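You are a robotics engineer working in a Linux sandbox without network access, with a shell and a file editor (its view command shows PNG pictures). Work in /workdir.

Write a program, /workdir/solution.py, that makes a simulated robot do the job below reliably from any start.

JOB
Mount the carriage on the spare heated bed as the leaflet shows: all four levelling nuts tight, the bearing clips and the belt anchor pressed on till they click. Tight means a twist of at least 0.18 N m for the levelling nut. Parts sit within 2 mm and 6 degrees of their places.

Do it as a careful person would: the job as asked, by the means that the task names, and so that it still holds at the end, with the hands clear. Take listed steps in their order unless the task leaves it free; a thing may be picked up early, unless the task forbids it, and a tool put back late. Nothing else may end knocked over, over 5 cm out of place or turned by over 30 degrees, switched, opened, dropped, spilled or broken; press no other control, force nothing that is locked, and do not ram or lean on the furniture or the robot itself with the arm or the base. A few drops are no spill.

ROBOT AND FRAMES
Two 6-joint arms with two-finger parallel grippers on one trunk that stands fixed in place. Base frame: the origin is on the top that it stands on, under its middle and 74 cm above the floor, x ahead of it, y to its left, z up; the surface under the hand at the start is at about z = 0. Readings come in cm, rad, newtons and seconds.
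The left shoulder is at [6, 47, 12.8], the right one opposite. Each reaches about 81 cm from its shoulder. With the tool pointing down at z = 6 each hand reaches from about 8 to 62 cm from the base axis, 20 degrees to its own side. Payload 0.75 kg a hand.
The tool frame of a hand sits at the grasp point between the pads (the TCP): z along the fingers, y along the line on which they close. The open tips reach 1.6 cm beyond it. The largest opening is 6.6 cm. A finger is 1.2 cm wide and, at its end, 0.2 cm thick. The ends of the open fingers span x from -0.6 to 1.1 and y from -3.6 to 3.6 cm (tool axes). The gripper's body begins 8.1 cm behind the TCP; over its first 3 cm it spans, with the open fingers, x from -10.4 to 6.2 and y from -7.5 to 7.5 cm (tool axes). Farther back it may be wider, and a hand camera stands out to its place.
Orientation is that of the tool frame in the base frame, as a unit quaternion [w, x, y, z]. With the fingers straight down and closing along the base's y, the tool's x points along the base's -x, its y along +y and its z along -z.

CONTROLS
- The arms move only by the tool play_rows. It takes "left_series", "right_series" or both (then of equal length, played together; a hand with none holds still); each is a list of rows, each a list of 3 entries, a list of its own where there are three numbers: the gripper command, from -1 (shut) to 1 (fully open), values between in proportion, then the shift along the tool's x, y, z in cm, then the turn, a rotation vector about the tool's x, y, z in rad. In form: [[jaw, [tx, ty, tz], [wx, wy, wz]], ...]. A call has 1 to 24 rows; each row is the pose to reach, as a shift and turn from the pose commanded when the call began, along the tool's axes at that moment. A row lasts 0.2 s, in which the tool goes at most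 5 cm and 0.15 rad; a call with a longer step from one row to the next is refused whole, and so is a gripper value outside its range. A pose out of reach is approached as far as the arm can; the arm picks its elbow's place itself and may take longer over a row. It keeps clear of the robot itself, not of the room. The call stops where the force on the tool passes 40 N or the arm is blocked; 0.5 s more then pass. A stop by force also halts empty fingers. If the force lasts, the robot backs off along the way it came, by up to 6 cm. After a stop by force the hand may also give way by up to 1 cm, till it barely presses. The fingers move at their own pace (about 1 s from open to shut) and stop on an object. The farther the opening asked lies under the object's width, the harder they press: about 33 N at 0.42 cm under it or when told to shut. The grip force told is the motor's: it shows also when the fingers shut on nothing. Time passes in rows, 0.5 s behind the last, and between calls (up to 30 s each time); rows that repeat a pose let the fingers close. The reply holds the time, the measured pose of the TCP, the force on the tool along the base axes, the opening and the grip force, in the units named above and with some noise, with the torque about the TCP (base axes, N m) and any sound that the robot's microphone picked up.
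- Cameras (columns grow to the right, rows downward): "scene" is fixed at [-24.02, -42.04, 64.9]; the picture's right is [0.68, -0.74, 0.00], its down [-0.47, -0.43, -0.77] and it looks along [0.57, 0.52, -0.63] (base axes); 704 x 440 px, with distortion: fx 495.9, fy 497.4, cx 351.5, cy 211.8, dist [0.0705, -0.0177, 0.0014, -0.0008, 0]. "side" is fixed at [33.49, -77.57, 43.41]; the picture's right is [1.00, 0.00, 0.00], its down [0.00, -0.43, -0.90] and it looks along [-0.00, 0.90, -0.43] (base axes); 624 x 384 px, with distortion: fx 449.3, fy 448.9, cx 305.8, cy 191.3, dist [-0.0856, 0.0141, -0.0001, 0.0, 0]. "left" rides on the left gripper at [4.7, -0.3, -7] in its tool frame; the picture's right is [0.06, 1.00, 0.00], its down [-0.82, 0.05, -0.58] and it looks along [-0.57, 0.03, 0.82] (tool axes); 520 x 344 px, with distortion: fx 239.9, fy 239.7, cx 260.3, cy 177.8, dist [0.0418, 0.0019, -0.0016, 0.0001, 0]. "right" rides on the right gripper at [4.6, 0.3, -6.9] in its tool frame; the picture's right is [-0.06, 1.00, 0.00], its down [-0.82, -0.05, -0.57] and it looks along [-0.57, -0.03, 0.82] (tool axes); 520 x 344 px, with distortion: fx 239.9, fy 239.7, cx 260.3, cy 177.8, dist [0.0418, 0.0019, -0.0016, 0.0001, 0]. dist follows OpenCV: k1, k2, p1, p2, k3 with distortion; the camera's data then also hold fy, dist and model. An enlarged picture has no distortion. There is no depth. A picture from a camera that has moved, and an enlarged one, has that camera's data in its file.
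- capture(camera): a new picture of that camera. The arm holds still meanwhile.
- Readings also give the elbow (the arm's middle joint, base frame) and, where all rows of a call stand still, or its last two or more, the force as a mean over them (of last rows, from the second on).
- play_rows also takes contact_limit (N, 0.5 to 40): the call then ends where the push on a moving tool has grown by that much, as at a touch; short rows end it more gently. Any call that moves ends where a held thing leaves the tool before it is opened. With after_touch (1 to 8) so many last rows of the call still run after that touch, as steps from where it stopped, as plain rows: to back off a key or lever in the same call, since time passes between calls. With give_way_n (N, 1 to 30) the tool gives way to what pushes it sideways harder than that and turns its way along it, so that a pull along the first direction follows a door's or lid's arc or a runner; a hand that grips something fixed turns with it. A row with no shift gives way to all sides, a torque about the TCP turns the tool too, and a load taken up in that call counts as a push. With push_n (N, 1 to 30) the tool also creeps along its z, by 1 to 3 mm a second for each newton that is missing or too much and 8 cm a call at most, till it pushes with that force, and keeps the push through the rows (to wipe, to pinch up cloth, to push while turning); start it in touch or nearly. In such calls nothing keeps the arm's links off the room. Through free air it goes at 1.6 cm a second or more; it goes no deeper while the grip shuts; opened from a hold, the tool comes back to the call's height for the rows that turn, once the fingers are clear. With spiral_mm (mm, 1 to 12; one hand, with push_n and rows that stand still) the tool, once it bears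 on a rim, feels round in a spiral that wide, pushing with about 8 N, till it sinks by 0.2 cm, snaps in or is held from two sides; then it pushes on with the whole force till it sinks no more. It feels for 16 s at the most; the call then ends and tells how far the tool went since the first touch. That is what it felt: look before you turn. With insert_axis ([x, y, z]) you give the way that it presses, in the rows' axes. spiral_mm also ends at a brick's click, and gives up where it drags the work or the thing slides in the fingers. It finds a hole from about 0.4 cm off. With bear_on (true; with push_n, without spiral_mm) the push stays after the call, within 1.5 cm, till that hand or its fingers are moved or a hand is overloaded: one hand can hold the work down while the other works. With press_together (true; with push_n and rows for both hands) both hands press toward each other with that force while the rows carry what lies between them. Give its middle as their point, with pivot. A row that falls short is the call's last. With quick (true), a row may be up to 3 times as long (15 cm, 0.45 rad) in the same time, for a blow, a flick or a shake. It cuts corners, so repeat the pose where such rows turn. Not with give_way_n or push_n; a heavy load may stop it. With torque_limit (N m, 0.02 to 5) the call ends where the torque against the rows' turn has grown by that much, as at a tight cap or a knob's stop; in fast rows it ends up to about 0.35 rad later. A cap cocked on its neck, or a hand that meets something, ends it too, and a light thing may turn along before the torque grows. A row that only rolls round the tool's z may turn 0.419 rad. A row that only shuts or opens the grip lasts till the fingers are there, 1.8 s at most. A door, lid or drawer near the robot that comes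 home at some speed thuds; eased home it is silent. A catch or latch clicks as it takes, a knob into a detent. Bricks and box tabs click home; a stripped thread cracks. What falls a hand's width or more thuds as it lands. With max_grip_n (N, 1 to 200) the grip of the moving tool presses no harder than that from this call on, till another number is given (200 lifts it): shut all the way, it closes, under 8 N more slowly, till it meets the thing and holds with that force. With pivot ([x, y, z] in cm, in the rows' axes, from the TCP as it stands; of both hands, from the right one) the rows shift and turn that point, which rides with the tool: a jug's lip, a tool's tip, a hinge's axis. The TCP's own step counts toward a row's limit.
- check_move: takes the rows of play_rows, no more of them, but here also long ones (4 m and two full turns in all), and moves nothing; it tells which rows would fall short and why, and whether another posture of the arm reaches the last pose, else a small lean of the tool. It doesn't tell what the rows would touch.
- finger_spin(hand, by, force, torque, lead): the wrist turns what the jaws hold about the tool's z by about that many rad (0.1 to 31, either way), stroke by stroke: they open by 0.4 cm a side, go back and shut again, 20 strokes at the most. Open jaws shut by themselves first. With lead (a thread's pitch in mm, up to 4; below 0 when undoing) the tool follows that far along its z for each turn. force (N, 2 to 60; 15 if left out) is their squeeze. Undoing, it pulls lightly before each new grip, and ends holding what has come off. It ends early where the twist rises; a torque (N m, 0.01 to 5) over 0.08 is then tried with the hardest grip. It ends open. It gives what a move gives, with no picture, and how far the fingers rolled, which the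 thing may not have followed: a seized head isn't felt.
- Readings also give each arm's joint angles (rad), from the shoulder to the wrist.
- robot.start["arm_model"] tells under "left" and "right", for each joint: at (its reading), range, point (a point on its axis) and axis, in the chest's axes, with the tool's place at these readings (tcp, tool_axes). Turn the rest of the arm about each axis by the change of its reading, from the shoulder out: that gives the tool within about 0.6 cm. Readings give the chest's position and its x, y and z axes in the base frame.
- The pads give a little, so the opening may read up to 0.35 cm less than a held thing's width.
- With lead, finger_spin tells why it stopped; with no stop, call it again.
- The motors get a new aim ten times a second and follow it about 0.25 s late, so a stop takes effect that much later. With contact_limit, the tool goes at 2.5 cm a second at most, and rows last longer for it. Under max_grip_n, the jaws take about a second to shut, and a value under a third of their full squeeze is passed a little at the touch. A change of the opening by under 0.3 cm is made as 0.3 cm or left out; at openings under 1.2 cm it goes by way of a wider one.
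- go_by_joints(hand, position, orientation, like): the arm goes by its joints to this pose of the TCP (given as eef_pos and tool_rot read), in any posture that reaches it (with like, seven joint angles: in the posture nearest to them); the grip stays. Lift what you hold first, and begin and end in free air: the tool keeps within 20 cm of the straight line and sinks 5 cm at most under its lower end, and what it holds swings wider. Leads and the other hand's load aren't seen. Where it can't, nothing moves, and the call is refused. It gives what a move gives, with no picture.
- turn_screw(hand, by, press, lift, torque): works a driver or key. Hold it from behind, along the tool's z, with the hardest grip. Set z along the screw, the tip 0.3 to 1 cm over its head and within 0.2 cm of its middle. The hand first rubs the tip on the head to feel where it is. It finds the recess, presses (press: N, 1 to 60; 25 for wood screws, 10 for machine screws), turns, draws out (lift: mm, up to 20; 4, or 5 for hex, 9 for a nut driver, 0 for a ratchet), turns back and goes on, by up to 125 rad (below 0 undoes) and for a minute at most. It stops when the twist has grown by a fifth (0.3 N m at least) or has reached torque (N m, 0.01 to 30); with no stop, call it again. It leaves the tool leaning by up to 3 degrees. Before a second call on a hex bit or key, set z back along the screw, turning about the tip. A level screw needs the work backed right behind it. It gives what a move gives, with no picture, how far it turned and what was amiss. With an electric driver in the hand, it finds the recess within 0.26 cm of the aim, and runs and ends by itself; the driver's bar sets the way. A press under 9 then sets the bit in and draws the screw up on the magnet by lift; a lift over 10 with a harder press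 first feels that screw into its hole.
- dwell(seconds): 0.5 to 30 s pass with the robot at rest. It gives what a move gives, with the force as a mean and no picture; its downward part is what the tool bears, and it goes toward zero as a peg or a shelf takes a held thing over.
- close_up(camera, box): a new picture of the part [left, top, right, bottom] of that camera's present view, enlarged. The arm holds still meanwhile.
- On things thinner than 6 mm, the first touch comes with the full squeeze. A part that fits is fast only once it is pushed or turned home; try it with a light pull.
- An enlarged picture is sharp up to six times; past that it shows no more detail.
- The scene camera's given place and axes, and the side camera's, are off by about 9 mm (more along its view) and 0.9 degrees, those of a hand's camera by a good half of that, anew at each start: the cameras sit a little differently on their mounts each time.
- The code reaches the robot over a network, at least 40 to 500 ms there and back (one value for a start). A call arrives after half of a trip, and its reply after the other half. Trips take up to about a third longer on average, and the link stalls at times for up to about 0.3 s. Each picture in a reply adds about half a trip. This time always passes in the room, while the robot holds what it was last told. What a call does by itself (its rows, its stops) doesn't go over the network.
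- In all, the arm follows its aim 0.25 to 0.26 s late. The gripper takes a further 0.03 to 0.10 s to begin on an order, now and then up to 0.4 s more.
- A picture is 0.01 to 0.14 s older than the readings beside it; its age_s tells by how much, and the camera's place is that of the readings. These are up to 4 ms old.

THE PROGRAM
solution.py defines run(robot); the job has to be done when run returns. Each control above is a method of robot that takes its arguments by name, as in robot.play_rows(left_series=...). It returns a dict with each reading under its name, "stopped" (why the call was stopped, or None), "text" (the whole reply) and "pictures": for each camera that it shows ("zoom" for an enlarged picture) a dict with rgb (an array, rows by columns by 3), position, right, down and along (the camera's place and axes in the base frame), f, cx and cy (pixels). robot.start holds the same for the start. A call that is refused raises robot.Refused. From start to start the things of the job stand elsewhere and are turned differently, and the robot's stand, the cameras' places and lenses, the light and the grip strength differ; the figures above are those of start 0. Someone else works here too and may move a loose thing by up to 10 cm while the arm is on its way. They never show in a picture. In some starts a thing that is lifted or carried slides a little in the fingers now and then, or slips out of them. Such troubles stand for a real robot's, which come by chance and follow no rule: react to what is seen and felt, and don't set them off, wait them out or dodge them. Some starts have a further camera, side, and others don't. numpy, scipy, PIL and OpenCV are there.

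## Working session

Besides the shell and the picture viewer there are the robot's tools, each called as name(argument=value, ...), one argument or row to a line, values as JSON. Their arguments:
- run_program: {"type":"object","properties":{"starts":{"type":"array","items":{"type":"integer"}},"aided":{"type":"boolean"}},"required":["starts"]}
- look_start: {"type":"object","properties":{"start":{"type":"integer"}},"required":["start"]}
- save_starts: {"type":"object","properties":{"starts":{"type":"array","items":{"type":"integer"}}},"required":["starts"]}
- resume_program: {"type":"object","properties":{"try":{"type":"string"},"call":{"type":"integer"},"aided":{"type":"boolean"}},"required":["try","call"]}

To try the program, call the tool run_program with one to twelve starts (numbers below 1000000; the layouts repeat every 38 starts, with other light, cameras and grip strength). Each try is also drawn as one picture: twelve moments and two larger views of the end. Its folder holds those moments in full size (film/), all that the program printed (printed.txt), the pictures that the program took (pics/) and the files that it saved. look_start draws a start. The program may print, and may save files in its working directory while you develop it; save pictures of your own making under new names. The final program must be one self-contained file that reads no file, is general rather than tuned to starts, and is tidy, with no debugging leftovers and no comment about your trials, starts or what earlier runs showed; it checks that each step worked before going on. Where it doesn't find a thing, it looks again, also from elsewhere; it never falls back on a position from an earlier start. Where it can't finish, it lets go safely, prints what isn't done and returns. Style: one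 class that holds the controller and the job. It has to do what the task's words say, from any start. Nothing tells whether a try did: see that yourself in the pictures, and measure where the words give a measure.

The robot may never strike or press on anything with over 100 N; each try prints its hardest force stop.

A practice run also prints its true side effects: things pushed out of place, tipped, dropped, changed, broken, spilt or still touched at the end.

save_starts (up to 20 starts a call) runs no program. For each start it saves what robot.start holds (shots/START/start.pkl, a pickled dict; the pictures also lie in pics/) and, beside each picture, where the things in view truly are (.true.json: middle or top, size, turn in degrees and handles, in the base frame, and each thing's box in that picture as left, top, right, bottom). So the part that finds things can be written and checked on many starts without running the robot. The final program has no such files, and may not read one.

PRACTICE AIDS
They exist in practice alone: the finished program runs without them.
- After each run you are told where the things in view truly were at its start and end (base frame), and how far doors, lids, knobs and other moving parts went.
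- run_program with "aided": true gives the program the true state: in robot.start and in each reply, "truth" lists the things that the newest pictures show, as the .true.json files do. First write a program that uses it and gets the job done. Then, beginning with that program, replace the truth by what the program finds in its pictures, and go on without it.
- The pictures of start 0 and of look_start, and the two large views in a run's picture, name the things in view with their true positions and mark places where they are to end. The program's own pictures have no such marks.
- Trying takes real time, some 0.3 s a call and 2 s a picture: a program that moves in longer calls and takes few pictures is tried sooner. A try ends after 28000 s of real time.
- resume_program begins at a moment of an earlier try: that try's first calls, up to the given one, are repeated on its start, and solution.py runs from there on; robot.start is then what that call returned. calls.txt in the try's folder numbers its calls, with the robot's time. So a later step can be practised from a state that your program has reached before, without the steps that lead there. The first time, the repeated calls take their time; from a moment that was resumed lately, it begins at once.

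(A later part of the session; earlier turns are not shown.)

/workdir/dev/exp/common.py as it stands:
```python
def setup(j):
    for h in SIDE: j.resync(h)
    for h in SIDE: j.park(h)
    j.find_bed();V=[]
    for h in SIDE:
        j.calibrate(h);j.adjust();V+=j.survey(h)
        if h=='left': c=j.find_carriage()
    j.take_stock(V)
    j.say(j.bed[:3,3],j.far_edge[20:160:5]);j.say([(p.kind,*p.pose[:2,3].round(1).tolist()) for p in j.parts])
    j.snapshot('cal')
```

View /workdir/runs/043_start27/film.png

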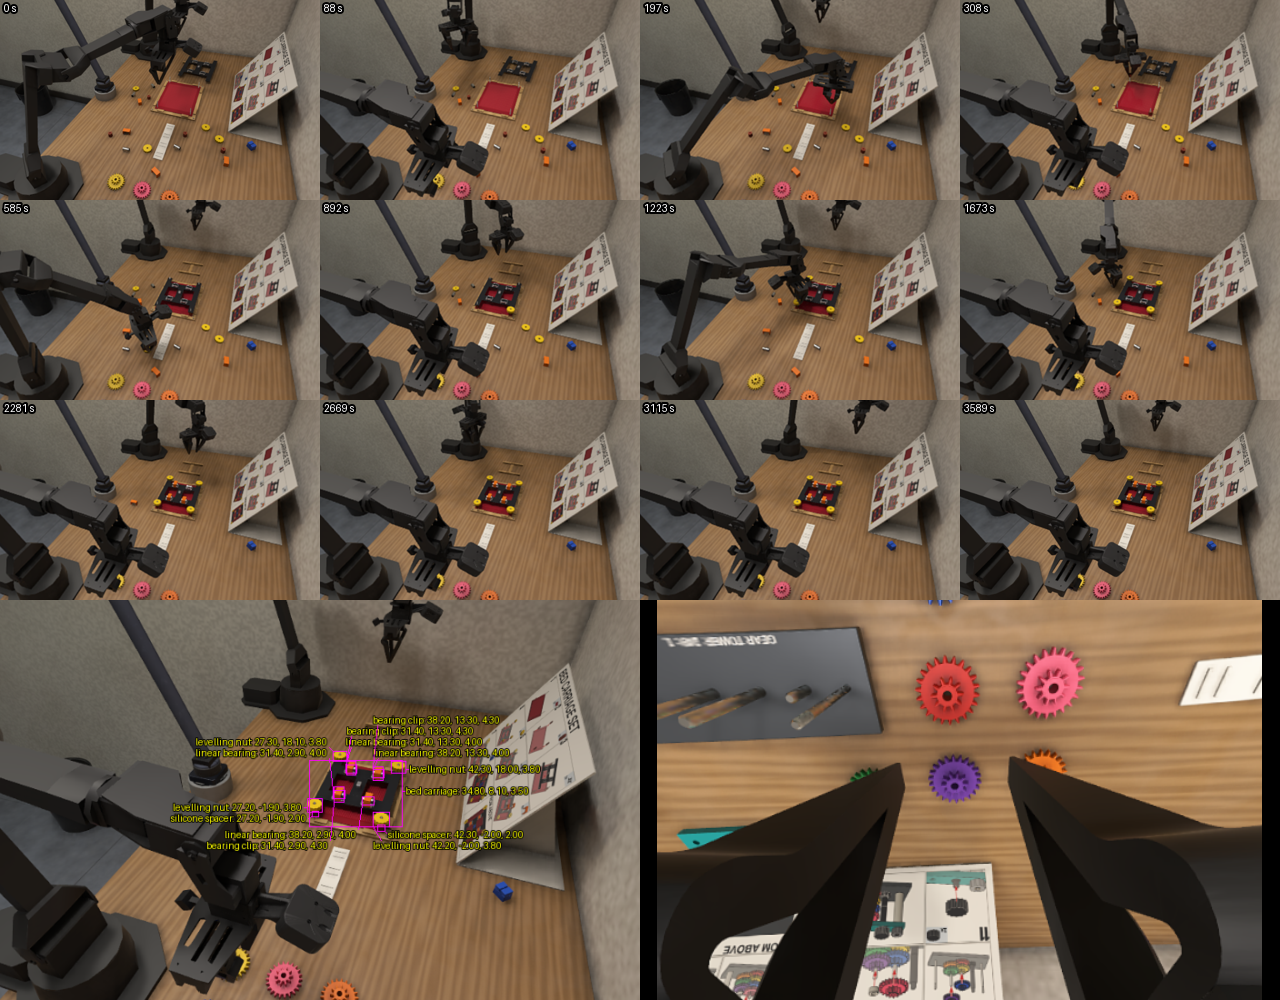

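```bash
cd /workdir; ls; wc -l src/*; cat mk.sh clean.sh; head -c 3000 runs/043_start27/dev.txt
```

```text
clean.sh
dev
mk.sh
pics
runs
shots
solution.py
src
src_036
src_040
src_042
start0
v
  172 src/a_geometry.py
  165 src/b_shapes.py
  388 src/c_vision.py
  444 src/d_control.py
   83 src/e_find.py
  314 src/f_handle.py
  237 src/g_place.py
 1803 total
#!/bin/bash
cd /workdir; cat src/[a-z]_*.py > dev/job.py; cat dev/job.py dev/trailer.py dev/exp/common.py dev/exp/$1.py > solution.py; python -c "import ast;ast.parse(open('solution.py').read())"; wc -l dev/job.py
#!/bin/bash
cd /workdir; cat src/[a-z]_*.py | grep -v '^ *self\.say(' > solution.py
printf '\n\ndef run(robot):\n    Assembler(robot).work()\n' >> solution.py
python -c "import solution" && wc -l solution.py; grep -n 'say\|traceback' solution.py
[75 167s] [35.2   8.11  1.1 ] [('ca', 39.2, 35.6), ('nu', 50.1, -6.9), ('nu', 12.3, 8.4), ('be', 19.8, 12.4), ('be', 12.9, 3.2), ('sp', 14.9, -22.2), ('nu', 31.3, -23.9), ('be', 23.9, -26.8), ('cl', 20.5, -19.0), ('sp', 43.1, -13.3), ('sp', 21.3, 3.9), ('be', 41.6, -20.1), ('cl', 37.4, -32.3), ('cl', 18.5, -0.5), ('sp', 57.8, -16.4), ('nu', 55.9, -11.3), ('cl', 59.2, -20.9)]
[82 182s]   trim [-0.06  0.14  0.01]
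[83 184s]   trim [-0.03  0.1   0.02]
[85 187s]   feel 0.37 0.11 [21.5   3.91] [0.4, 2.0, 1.9]
[86 188s]   feel -0.10 0.00 [21.45  3.69] [-1.1, -6.2, 0.3]
[88 190s] picked spacer [21.45  3.81  0.05] [0.33 0.03 2.21] 1.24 right (-10, 0) [ 0.  0. -0.] [ 0.   -0.08 -0.08]
[93 198s] gauge 0.77 0.81/98 [-0.08  0.01  0.01 -0.03 -0.01 -0.05] [ 0.32 -0.01  2.26] [2.68 9.41]
[96 202s] gauge 0.81 0.89/87 [-0.04 -0.    0.   -0.02 -0.01 -0.06] [0.3  0.   2.29] [2.67 9.41]
[97 202s] gauge 0.56 0.99/139 [-0.02  0.01  0.   -0.02 -0.01 -0.05] [0.28 0.   2.29] [2.71 9.55]
[97 202s]   trim [-0.11  0.16 -0.19]
[98 204s]   trim [-0.06  0.04 -0.2 ]
[99 206s]   trim [-0.01 -0.07 -0.13]
[100 207s]   trim [-0.01 -0.07  0.26]
[101 209s]   trim [-0.   -0.06  0.27]
[102 210s]   trim [ 0.   -0.04 -0.17]
[104 213s]   feel 0.53 0.24 [42.66 -1.89] [-0.9, -0.2, 4.3]
[105 214s]   feel -0.06 0.00 [42.59 -1.94] [-6.0, -6.9, -0.3]
[105 214s] stop 2.92 [0. 0.] [-0.43  0.14 -2.89]
[110 221s] sight spacer 0.86/60 [-0.1   0.02  0.03 -0.39 -0.17 -0.26]
[110 221s] misfit spacer 0.91/103 [-0.01 -0.04 -0.03 -0.14 -0.19 -0.12]
[110 221s] == fitted spacer
[118 233s]   trim [-0.13  0.16  0.12]
[119 235s]   trim [ 0.02 -0.    0.22]
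[121 237s]   feel 0.12 0.11 [ 43.19 -13.43] [-2.6, -3.3, 1.7]
[122 238s]   feel -0.02 0.12 [ 43.13 -13.41] [-1.9, -1.5, 1.0]
[124 241s] picked spacer [ 43.13 -13.39   0.09] [0.28 0.05 2.28] 1.27 right (0, 0) [0. 0. 0.] [ 0.02 -0.05  0.06]
[132 256s]   feel 0.47 0.16 [18.15  6.1 ] [0.3, 1.7, 2.0]
[133 257s]   feel 0.00 0.00 [18.1   5.93] [-1.0, -3.5, 3.9]
[147 284s]   trim [0.05 0.01 0.22]
[149 286s]   feel 0.09 0.00 [18.14  5.79] [-1.1, 2.7, 0.1]
[150 288s]   feel -0.04 0.01 [18.13  5.83] [0.0, 3.8, 0.6]
[152 290s] picked spacer [18.18  5.83  0.02] [0.3  0.05 2.23] 1.24 left (0, 0) [0. 0. 0.] [-0.06 -0.01  0.03]
[157 298s] gauge 0.66 0.89/41 [-0.   -0.02  0.   -0.02  0.03 -0.02] [0.23 0.02 2.43] [0.34 0.08]
[160 301s] gauge 0.70 1.00/39 [ 0.02  0.05  0.   -0.01  0.02 -0.08] [0.25 0.02 2.4 ] [ 0.46 -0.7 ]
[161 301s] gauge 0.41 0.80/137 [-0.    0.03  0.   -0.01  0.02 -0.11] [0.25 0.02 2.4 ] [ 0.46 -0.7 ]
[161 301s]   trim [ 0.01 -0.09 -0.3 ]
[162 304s]   trim [-0.   -0.08 -0.3 ]
[163 305s]   trim [ 0.02 -0.05  0.06]
[164 307s]   trim [ 0.01 -0.04  0.06]
[166 310s]   feel 0.33 0.00 [27.68 18.04] [-1.1, 0.9, 1.6]
[167 311s]   feel 0.13 0.05 [27.65 18.12] [0.7, -1.0, 2.1]
[168 312s]   feel -0.08 0.02 [27.66 18.14] [0.5, -0.2, 2.6]
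[168 312s] stop 2.90 [0. 0.] [ 0.07  0.02 -2.9 ]
[173 318s] sight spacer 0.95/70 [ 0.07  0.01  0.03 -0.28  0.15 -0.09]
[173 318s] misfit
```

```bash
cd /workdir; cat src/a_geometry.py src/b_shapes.py
```

```text
"""Mounts the carriage set on the spare heated bed, in the order of the leaflet.

Lengths are in cm, angles in rad, and poses are 4 x 4 matrices. Both arms first calibrate
themselves on the bed. Every part is then found, gripped and guided home by fitting its
outline in the pictures of the hand cameras.
"""
from itertools import product
from types import SimpleNamespace as Record

import cv2
import numpy as np
from scipy.optimize import least_squares
from scipy.spatial.transform import Rotation

# ---------------------------------------------------------------------------------- poses

X, Y, Z = 0, 1, 2
DEG = np.pi / 180
CORNERS = [(-1, -1), (1, 1), (-1, 1), (1, -1)]


def pose(rotation=np.eye(3), place=(0, 0, 0)):
    out = np.eye(4)
    out[:3, :3], out[:3, 3] = rotation, place
    return out


def shift(x=0, y=0, z=0):
    return pose(place=(x, y, z))


def turn(axis, angle):
    """Turn about a coordinate axis; an array of angles gives an array of poses."""
    out = np.zeros(np.shape(angle) + (4, 4))
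    i, j = (axis + 1) % 3, (axis + 2) % 3
    out[..., 3, 3] = out[..., axis, axis] = 1
    out[..., i, i] = out[..., j, j] = np.cos(angle)
    out[..., j, i], out[..., i, j] = np.sin(angle), -np.sin(angle)
    return out


def twist(vector):
    """Pose from a shift and a rotation vector."""
    return pose(Rotation.from_rotvec(vector[3:]).as_matrix(), vector[:3])


def untwist(frame):
    return np.concatenate([frame[..., :3, 3], Rotation.from_matrix(frame[..., :3, :3]).as_rotvec()], -1)


def inv(frame):
    return np.linalg.inv(frame)


def apply(frame, points):
    return np.asarray(points) @ frame[:3, :3].T + frame[:3, 3]


def length(vectors):
    return np.linalg.norm(vectors, axis=-1)


def unit(vectors):
    return vectors / np.maximum(length(vectors), 1e-9)[..., None]


def beside(points, half):
    """Level distance of points from a rectangle round the origin; below zero inside it."""
    over = np.abs(points[..., :2]) - half
    return length(np.maximum(over, 0)) + np.minimum(over.max(-1), 0)


def heading(frame):
    return np.arctan2(frame[1, 0], frame[0, 0])


def tilt(frame):
    """Angle between the z axis of a pose and that of its parent."""
    return np.arccos(np.clip(frame[2, 2], -1, 1))


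def jacobian(function, at, step=1e-5):
    value = function(at)
    return np.array([(function(at + step * way) - value) / step for way in np.eye(len(at))]).T


# ----------------------------------------------------------------------------------- arms

SIDE = {"left": 1, "right": -1}
DOWN = turn(Y, np.pi)
LINKS = [(Z, (0, 0, 0)), (Y, (0, 0, 0)), (Y, (5.95, 0, 30)), (Z, (0, 0, 20)), (Y, (0, 0, 10)), (Z, (0, 0, 19.975))]
JOINT_RANGE = np.array([[-1.0, -1.7, 0.40, -1.6, 0.3, -2.95], [2.2, 1.15, 3.0, 1.6, 2.1, 2.95]])
LINK_MASSES = [(1, 0.8, (2, 0, 21)), (2, 0.8, (0, 0, 10)), (3, 0.4, (0, 0, 5)), (5, 0.8, (0, 0, -10.5))]
CAMERA_MOUNT = {
    hand: pose(Rotation.from_matrix([[0.06 * s, -0.817, -0.574], [0.998, 0.049 * s, 0.034 * s],
                                     [0, -0.575, 0.818]]).as_matrix(), (4.7, -0.27 * s, -6.9))
    for hand, s in SIDE.items()}
SHOULDER = np.eye(6)[1]
TIP = np.array([0.35, 0, 1.6])
FULL_OPENING = 6.6


def shoulder(hand):
    return np.array([6, 47 * SIDE[hand], 12.8])


def link_frames(hand, joints):
    """Poses of the six links, the last being the tool's, at one or many sets of joint angles."""
    frame, frames = shift(*shoulder(hand)), []
    for k, (axis, offset) in enumerate(LINKS):
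        frame = frame @ shift(*offset) @ turn(axis, joints[..., k] * (1 if axis == Y else -SIDE[hand]))
        frames.append(frame)
    return frames


def forward(hand, joints):
    return link_frames(hand, joints)[-1]


def inverse(hand, tool):
    """Joint angles that give a tool pose with the elbow up, or None beyond the arm's length."""
    side = SIDE[hand]
    wrist = apply(tool, (0, 0, -19.975)) - shoulder(hand)
    upper, lower, crank = np.hypot(5.95, 30), 30, np.arctan2(5.95, 30)
    cosine = (wrist @ wrist - upper ** 2 - lower ** 2) / (2 * upper * lower)
    if abs(cosine) >= 1:
        return None
    bend, swing = np.arccos(cosine), np.arctan2(wrist[1], wrist[0])
    lean = np.arctan2(length(wrist[:2]), wrist[2]) - np.arctan2(lower * np.sin(bend), upper + lower * cosine)
    rest = inv(turn(Z, swing) @ turn(Y, lean + bend)) @ tool
    roll, pitch, spin = Rotation.from_matrix(rest[:3, :3]).as_euler("ZYZ")
    return np.array([-side * swing, lean - crank, bend + crank, -side * roll, pitch, -side * spin])


def arm_is_clear(hand, joints):
    """The left elbow must not swing out past the wall beside its foot, nor either forearm reach across the trunk."""
    swing, upper_arm, forearm = joints[0], 30 * np.sin(joints[1]), 30 * np.sin(joints[1] + joints[2])
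    return (hand == "right" or -upper_arm * np.sin(swing) < 6) and (swing < 1.63 or upper_arm + forearm < 36)


def joint_torques(hand, joints, loads):
    """Torques (N m) on the joints from forces (N), each given with its link and its point there."""
    frames, torques = link_frames(hand, joints), np.zeros(6)
    for link, force, point in loads:
        for k in range(link + 1):
            axis = frames[k][:3, LINKS[k][0]] * (1 if LINKS[k][0] == Y else -SIDE[hand])
            torques[k] += axis @ np.cross(apply(frames[link], point) - frames[k][:3, 3], force) / 100
    return torques


def joint_slack(hand, joints, payload):
    """How far each joint lies from its command while it is driven up, and while it is driven down."""
    weights = [(link, (0, 0, -9.81 * mass), point) for link, mass, point in LINK_MASSES + [(5, payload, TIP)]]
    load = joint_torques(hand, joints, weights)
    rising = np.array([-3.2, -2, -3, -2.5, -4.3, -4.3]) + np.array([0, 0.8, 0, 15, 0, 0]) * load
    falling = np.array([3.2, 15, 14, 2.5, 4.3, 4.3]) + np.array([0, 3, 0, 15, 0, 0]) * load
    return rising / 1000, falling / 1000


def hand_points(opening):
    """Points on the fingers, where they meet as they shut, and round the gripper's body, in tool axes."""
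    half = opening / 2
    points = []
    for z in (1.6, 0.6, -0.6, -2, -3.5):
        grow = (1.6 - z) / 4.6
        xs = np.linspace(-0.2 - 1.6 * grow, 0.9 + 0.9 * grow, 3)
        inner, outer = half + 0.4 * grow, half + 0.2 + 1.9 * grow
        points += product(xs, (-outer, -inner, 0, inner, outer), [z])
    points += product((-3, 0, 3), (-7.5, -5, -2.5, 0, 2.5, 5, 7.5), (-8, -11, -14))
    points += product((-10.4, -7, 6.2), (-3, 0, 3), (-8, -11, -14))
    points += product([6.2], (-2, 2), [-6.5])
    return np.array(points)


# --------------------------------------------------------------------------------- shapes

COLOURS = {"wood": (190, 135, 85), "nest": (225, 175, 105), "bed": (190, 40, 55), "black": (50, 48, 48),
           "steel": (170, 165, 160), "hole": (35, 20, 15), "spacer": (125, 48, 35), "nut": (235, 200, 50),
           "clip": (230, 105, 25), "anchor": (55, 85, 190), "bearing": (175, 170, 160)}
MATERIALS = list(COLOURS)
# Each material's stretch of (log red/green, log blue/green), counted from the colour of the table.
CHROMA = {"wood": [(-0.03, 0.04), (0.03, -0.11)], "bed": [(0.3, 0.42), (1.3, 0.55)],
          "spacer": [(0.36, 0.1), (0.62, -0.14)], "nut": [(-0.2, -0.5), (-0.05, -1.6)],
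          "clip": [(0.16, -0.15), (0.5, -1.0)], "anchor": [(-0.35, 0.8), (-0.9, 1.25)],
          "bearing": [(-0.16, 0.2), (-0.3, 0.42)]}
HUES = list(CHROMA)


def box(xs, ys, zs, material):
    """A solid is a convex prism: its base polygon, the way to its other end, and its material."""
    (x0, x1), (y0, y1) = sorted(xs), sorted(ys)
    base = [(x0, y0, zs[0]), (x1, y0, zs[0]), (x1, y1, zs[0]), (x0, y1, zs[0])]
    return np.array(base, float), np.array([0, 0, zs[1] - zs[0]], float), material


def cylinder(x, y, radius, zs, material, sides=24):
    angles = (np.arange(sides) + 0.5) * 2 * np.pi / sides
    radius *= 1 + (np.pi / sides) ** 2 / 3
    base = np.c_[x + radius * np.cos(angles), y + radius * np.sin(angles), np.full(sides, zs[0])]
    return base, np.array([0, 0, zs[1] - zs[0]], float), material


def moved(frame, solids):
    return [(apply(frame, base), frame[:3, :3] @ way, material) for base, way, material in solids]


def nest_solids():
    """The nest in which the bed lies loose, from the middle of the bed's top; x runs along the long side."""
    solids = [box((-12.47, 12.47), (-9.97, 9.97), (-1.05, -0.3), "nest")]
    for a, b in CORNERS:
        solids += [cylinder(11.8 * a, 9.3 * b, 0.4, (-0.3, -0.25), "steel", 16),
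                   box((6.03 * a, 9.47 * a), (8.57 * b, 9.77 * b), (-0.3, 0.25), "nest"),
                   box((11.07 * a, 12.27 * a), (4.03 * b, 6.97 * b), (-0.3, 0.25), "nest")]
    return solids


def carriage_solids():
    """The carriage, from the middle of its plate's top. Of its steel parts only the tops show: their sides mirror."""
    plate = (-0.4, 0)
    solids = [box((-4, 4), (-1.4, 1.4), plate, "black"), box((-0.79, 0.79), (-0.49, 0.49), (0.8, 0.88), "steel")]
    for a in (-1, 1):
        solids += [box((-11.1, 11.1), (6.4 * a, 8.6 * a), plate, "black"),
                   box((3.5 * a, 6.9 * a), (-7, 7), plate, "black")]
    for (x, y), a in product(CRADLES, (-1, 1)):
        solids += [box((x + 0.81 * a, x + 1.09 * a), (y - 1.19, y + 1.19), (0.74, 0.78), "steel"),
                   box((x - 1.08, x + 1.08), (y + 1.26 * a, y + 1.49 * a), (0.3, 0.34), "steel")]
        solids += [box((x + 1.15 * a, x + 1.47 * a), (y + 0.88 * b, y + 1.2 * b), (0.48, 0.52), "steel") for b in (-1, 1)]
    return solids


def bearing_solids():
    solids = [cylinder(0, 0, 0.75, (-1.17, 1.17), "bearing"), cylinder(0, 0, 0.6, (-1.18, 1.18), "hole", 16)]
    solids += [cylinder(0, 0, 0.755, (z - 0.06, z + 0.06), "hole") for z in (-RING, RING)]
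    return moved(shift(z=0.75) @ turn(X, np.pi / 2), solids)


BED_HEIGHT, STUD_HEIGHT, RING = 1.1, 3.6, 0.8
STUDS = [(10 * a, 7.5 * b) for a, b in CORNERS]
CRADLES = [(5.2 * a, 3.4 * b) for a, b in CORNERS]
# The small parts are drawn from the middle of their underside, as they sit in the assembly.
SOLIDS = {
    "nest": nest_solids(),
    "bed": [box((-10.97, 10.97), (-8.47, 8.47), (-0.3, 0), "bed")]
    + [cylinder(x, y, 0.2, (0, STUD_HEIGHT - 0.2), "steel", 12) for x, y in STUDS],
    "carriage": carriage_solids(),
    "spacer": [cylinder(0, 0, 0.8, (0.05, 1.75), "spacer"), cylinder(0, 0, 0.225, (0, 1.77), "hole", 16)],
    "nut": [cylinder(0, 0, 1.68, (0.01, 0.99), "nut"), cylinder(0, 0, 0.39, (0.005, 0.995), "wood", 16),
            cylinder(0, 0, 0.235, (0, 1), "hole", 16)],
    "bearing": bearing_solids(),
    "clip": [box((-1.44, 1.44), (-0.8, 0.8), (1.6, 1.88), "clip")]
    + [box((1.15 * a, 1.44 * a), (-0.8, 0.8), (0, 1.6), "clip") for a in (-1, 1)],
    "anchor": [box((-1.24, 1.24), (-0.94, 0.94), (0.005, 1.48), "anchor"), box((-0.9, 0.9), (-0.61, 0.61), (0, 0.5), "hole")]
    + [box((0.165 * a, 1.24 * a), (-0.94, 0.94), (1.48, 2.18), "anchor") for a in (-1, 1)],
}


def shape(solids, backdrop=()):
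    """Faces and edges of some solids. Those of the backdrop only hide them or lie behind them."""
    every = list(solids) + list(backdrop)
    faces = max(len(base) for base, _, _ in every) + 2
    normals, offsets = np.zeros((len(every), faces, 3)), np.ones((len(every), faces))
    starts, ends, owners, middles = [], [], [], []
    for k, (base, way, _) in enumerate(every):
        n, following, middle = len(base), np.roll(base, -1, 0), base.mean(0) + way / 2
        outward = unit(np.r_[np.cross(following - base, way), [-way, way]])
        anchors = np.r_[base, [base[0], base[0] + way]]
        outward *= np.sign(((anchors - middle) * outward).sum(1))[:, None]
        normals[k, :n + 2], offsets[k, :n + 2] = outward, (outward * anchors).sum(1)
        middles.append(middle)
        if k < len(solids):
            i = np.arange(n)
            starts += [base, base + way, base]
            ends += [following, following + way, base + way]
            owners += [np.c_[np.full(n, k), i, other] for other in (np.full(n, n), np.full(n, n + 1), (i - 1) % n)]
    return Record(normals=normals, offsets=offsets, starts=np.concatenate(starts), ends=np.concatenate(ends),
                  owners=np.concatenate(owners), middles=np.array(middles),
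                  materials=np.array([MATERIALS.index(solid[2]) for solid in every] + [0]))


def cast(body, eye, points):
    """The solid (-1 for none) that the ray to each point meets first, and the shade of that face."""
    rays = (points - eye).astype(np.float32)
    slope = (rays @ body.normals.reshape(-1, 3).T.astype(np.float32)).reshape(len(rays), *body.offsets.shape)
    slope[slope == 0] = 1e-9
    depth = (body.offsets - body.normals @ eye).astype(np.float32) / slope
    entries = np.where(slope < 0, depth, 0)
    near, far = entries.max(2), np.where(slope > 0, depth, 1e9).min(2)
    near = np.where((near > 0) & (near < far), near, np.inf)
    solid, ray = near.argmin(1), np.arange(len(rays))
    hit = np.isfinite(near[ray, solid])
    upward = body.normals[solid, entries[ray, solid].argmax(1), 2]
    return np.where(hit, solid, -1), np.where(hit, 0.55 + 0.45 * np.clip(upward, 0, 1), 1)


def subset(record, chosen):
    return Record(**{name: values[chosen] for name, values in vars(record).items()})


def corners_of(solids):
    return np.concatenate([np.r_[base, base + way] for base, way, _ in solids])


def resting(kind, rotation, righted=None):
    """A way for a part to lie: its pose over the point of the floor under its middle.

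    A part that has tipped over has a rest to which a quarter turn rights it, and a side that then comes on top.
    """
    corners = apply(rotation, corners_of(SOLIDS[kind]))
    low, high = corners.min(0), corners.max(0)
    frame = shift(*-(low + high)[:2] / 2, -low[2]) @ rotation
    solids = moved(frame, SOLIDS[kind])
    size = high - low
    is_round = abs(size[0] - size[1]) < 0.02
    top = righted and (rotation @ inv(righted.frame))[:3, 2]
    return Record(frame=frame, size=size, round=is_round, body=shape(solids), solids=solids, righted=righted,
                  side=righted and round(np.arctan2(top[1], top[0]) / DEG) % 360,
                  blocks=[((0, 0), size[0] / 2, size[2]) if is_round else (size[:2] / 2, 0, size[2])],
                  hulls=[corners_of([solid]) for solid in solids if solid[2] != "hole"])


def rests(kind):
    """All ways for a part to lie, the upright one first."""
    upright = resting(kind, np.eye(4))
    on_side = resting(kind, turn(X, np.pi / 2), upright)
    ways = [upright, on_side, resting(kind, turn(Y, np.pi / 2), upright), resting(kind, turn(X, np.pi), on_side)]
    return ways[:{"nut": 1, "spacer": 2, "bearing": 2}.get(kind)]


RESTS = {kind: rests(kind) for kind in ("spacer", "nut", "bearing", "clip", "anchor")}
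TOOTH = np.array([(1.49, -0.22, 0.01), (1.7, -0.085, 0.01), (1.7, 0.085, 0.01), (1.49, 0.22, 0.01)]), np.array([0, 0, 0.98]), "nut"
TOOTH_ANGLE = 2 * np.pi / 14
TOOTHED_NUT = shape([cylinder(0, 0, 1.53, (0.011, 0.989), "nut", 28)] + SOLIDS["nut"][1:]
                    + [moved(turn(Z, k * TOOTH_ANGLE), [TOOTH])[0] for k in range(14)])
# The carriage is held by its post, so that is the size which a grip has to reckon with.
CARRIAGE = Record(size=np.array([1.6, 1, 0.9]), round=False, righted=None, body=shape(SOLIDS["carriage"]),
                  solids=SOLIDS["carriage"], blocks=[((11.1, 8.6), 0, 0), ((6.7, 4.9), 0, 0.9)],
                  hulls=[corners_of([solid]) for solid in SOLIDS["carriage"]])
```

```bash
cd /workdir; cat src/e_find.py
```

```text
    # ---- finding the parts

    def known_work(self, view):
        """The pixels in which a picture shows the carriage or what is mounted."""
        placed = [(self.bed @ part.pose, part) for part in self.mounted]
        placed += [(part.pose, part) for part in self.parts if part.rest is CARRIAGE]
        hulls = [apply(frame, hull) for frame, part in placed for hull in part.rest.hulls]
        return silhouette(view, np.eye(4), [hull for hull in hulls if apply(inv(view.pose), hull)[:, 2].min() > 1], 3)

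    def notice(self, view):
        """Brings the list of loose parts up to date with a picture."""
        work = self.known_work(view)
        for kind in RESTS:
            for border in patches(view, kind):
                loose = work[border[:, 1], border[:, 0]].mean() < 0.5 and stands_alone(view, border)
                found = guesses(view, border, kind, 0) if loose else []
                if found and found[0].share > 0.5 and self.on_table(found[0].pose[:3, 3]):
                    part = next(guess for guess in found if guess.rest is RESTS[kind][0])
                    part.range = length(part.pose[:3, 3] - view.pose[:3, 3])
                    same = [old for old in self.loose(kind) if length(old.pose[:2, 3] - part.pose[:2, 3]) < 1.5]
                    if not same and part.range < 48:
                        self.parts.append(part)
                    elif same and part.range < same[0].range:
                        vars(same[0]).update(vars(part))

    def loose(self, kind):
        return [part for part in self.parts if part.kind == kind]

    def forget(self, part):
        self.parts = [other for other in self.parts if other is not part]

    def on_table(self, place):
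        return (beside(apply(inv(self.bed), place), (12.5, 10)) > 0 and length(place[:2] - self.bed[:2, 3]) < 58
                and place[0] < np.interp(place[1], GRID, self.far_edge) + 1)

    def survey(self, hand):
        """Looks over a hand's half of the table, each time from other places."""
        if hand == "right":
            y = self.bed[1, 3] - 27
            stops = [(x, y, 0) for x in (4, 15, 26, 37, 48)]
        else:
            y = self.bed[1, 3] + 12
            stops = [(x, y, 0) for x in (50, 39, 28)] + [(25, y, 2.4), (14, y - 8, 2.4)]
        ahead, aside, turned = [(0, 0, 0), (5, 8, 0.4), (8, -8, -0.4), (-3, 0, 1.6)][self.surveys % 4]
        views = [self.look_at(hand, (x + ahead, y + aside), 23, spin + turned) for x, y, spin in stops]
        return [view for view in views if view]

    def take_stock(self, views):
        """Maps the table and lists the loose parts anew."""
        self.parts = self.loose("carriage")
        for view in views:
            view.unknown = view.free & ~self.known_work(view)
        if not self.surveys:
            self.far_edge, self.bare = far_edge(views, self.bed[0, 3] + 13), bare_table(views)
        self.surveys += 1
        for view in views:
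            self.notice(view)

    def find_carriage(self):
        """Looks over the left of the table until the carriage is seen."""
        self.parts = [part for part in self.parts if part.kind != "carriage"]
        for spin, (x, y) in product((0, 1.2), ((27, 42), (20, 44), (36, 42), (26, 32), (40, 30), (48, 44))):
            view = self.look_at("left", (x, y), 26, spin)
            part = view and Record(kind="carriage", rest=CARRIAGE, pose=rough_carriage(view))
            if part and self.refit(view, part):
                self.parts.append(part)
                return
        raise RuntimeError("the carriage was not found")

    def look_for(self, hand, part):
        """Looks round the place of a part that is no longer there, from several sides if need be."""
        self.forget(part)
        if part.kind == "carriage":
            self.find_carriage()
            return
        known = len(self.loose(part.kind))
        for spin in heading(self.tool(hand) @ DOWN) + np.array([0, 1.6, -1.6, 3.1]):
            view = self.look_at(hand, part.pose[:2, 3], 21, spin, 5)
            if view:
                self.notice(view)
            if len(self.loose(part.kind)) > known:
                return
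```

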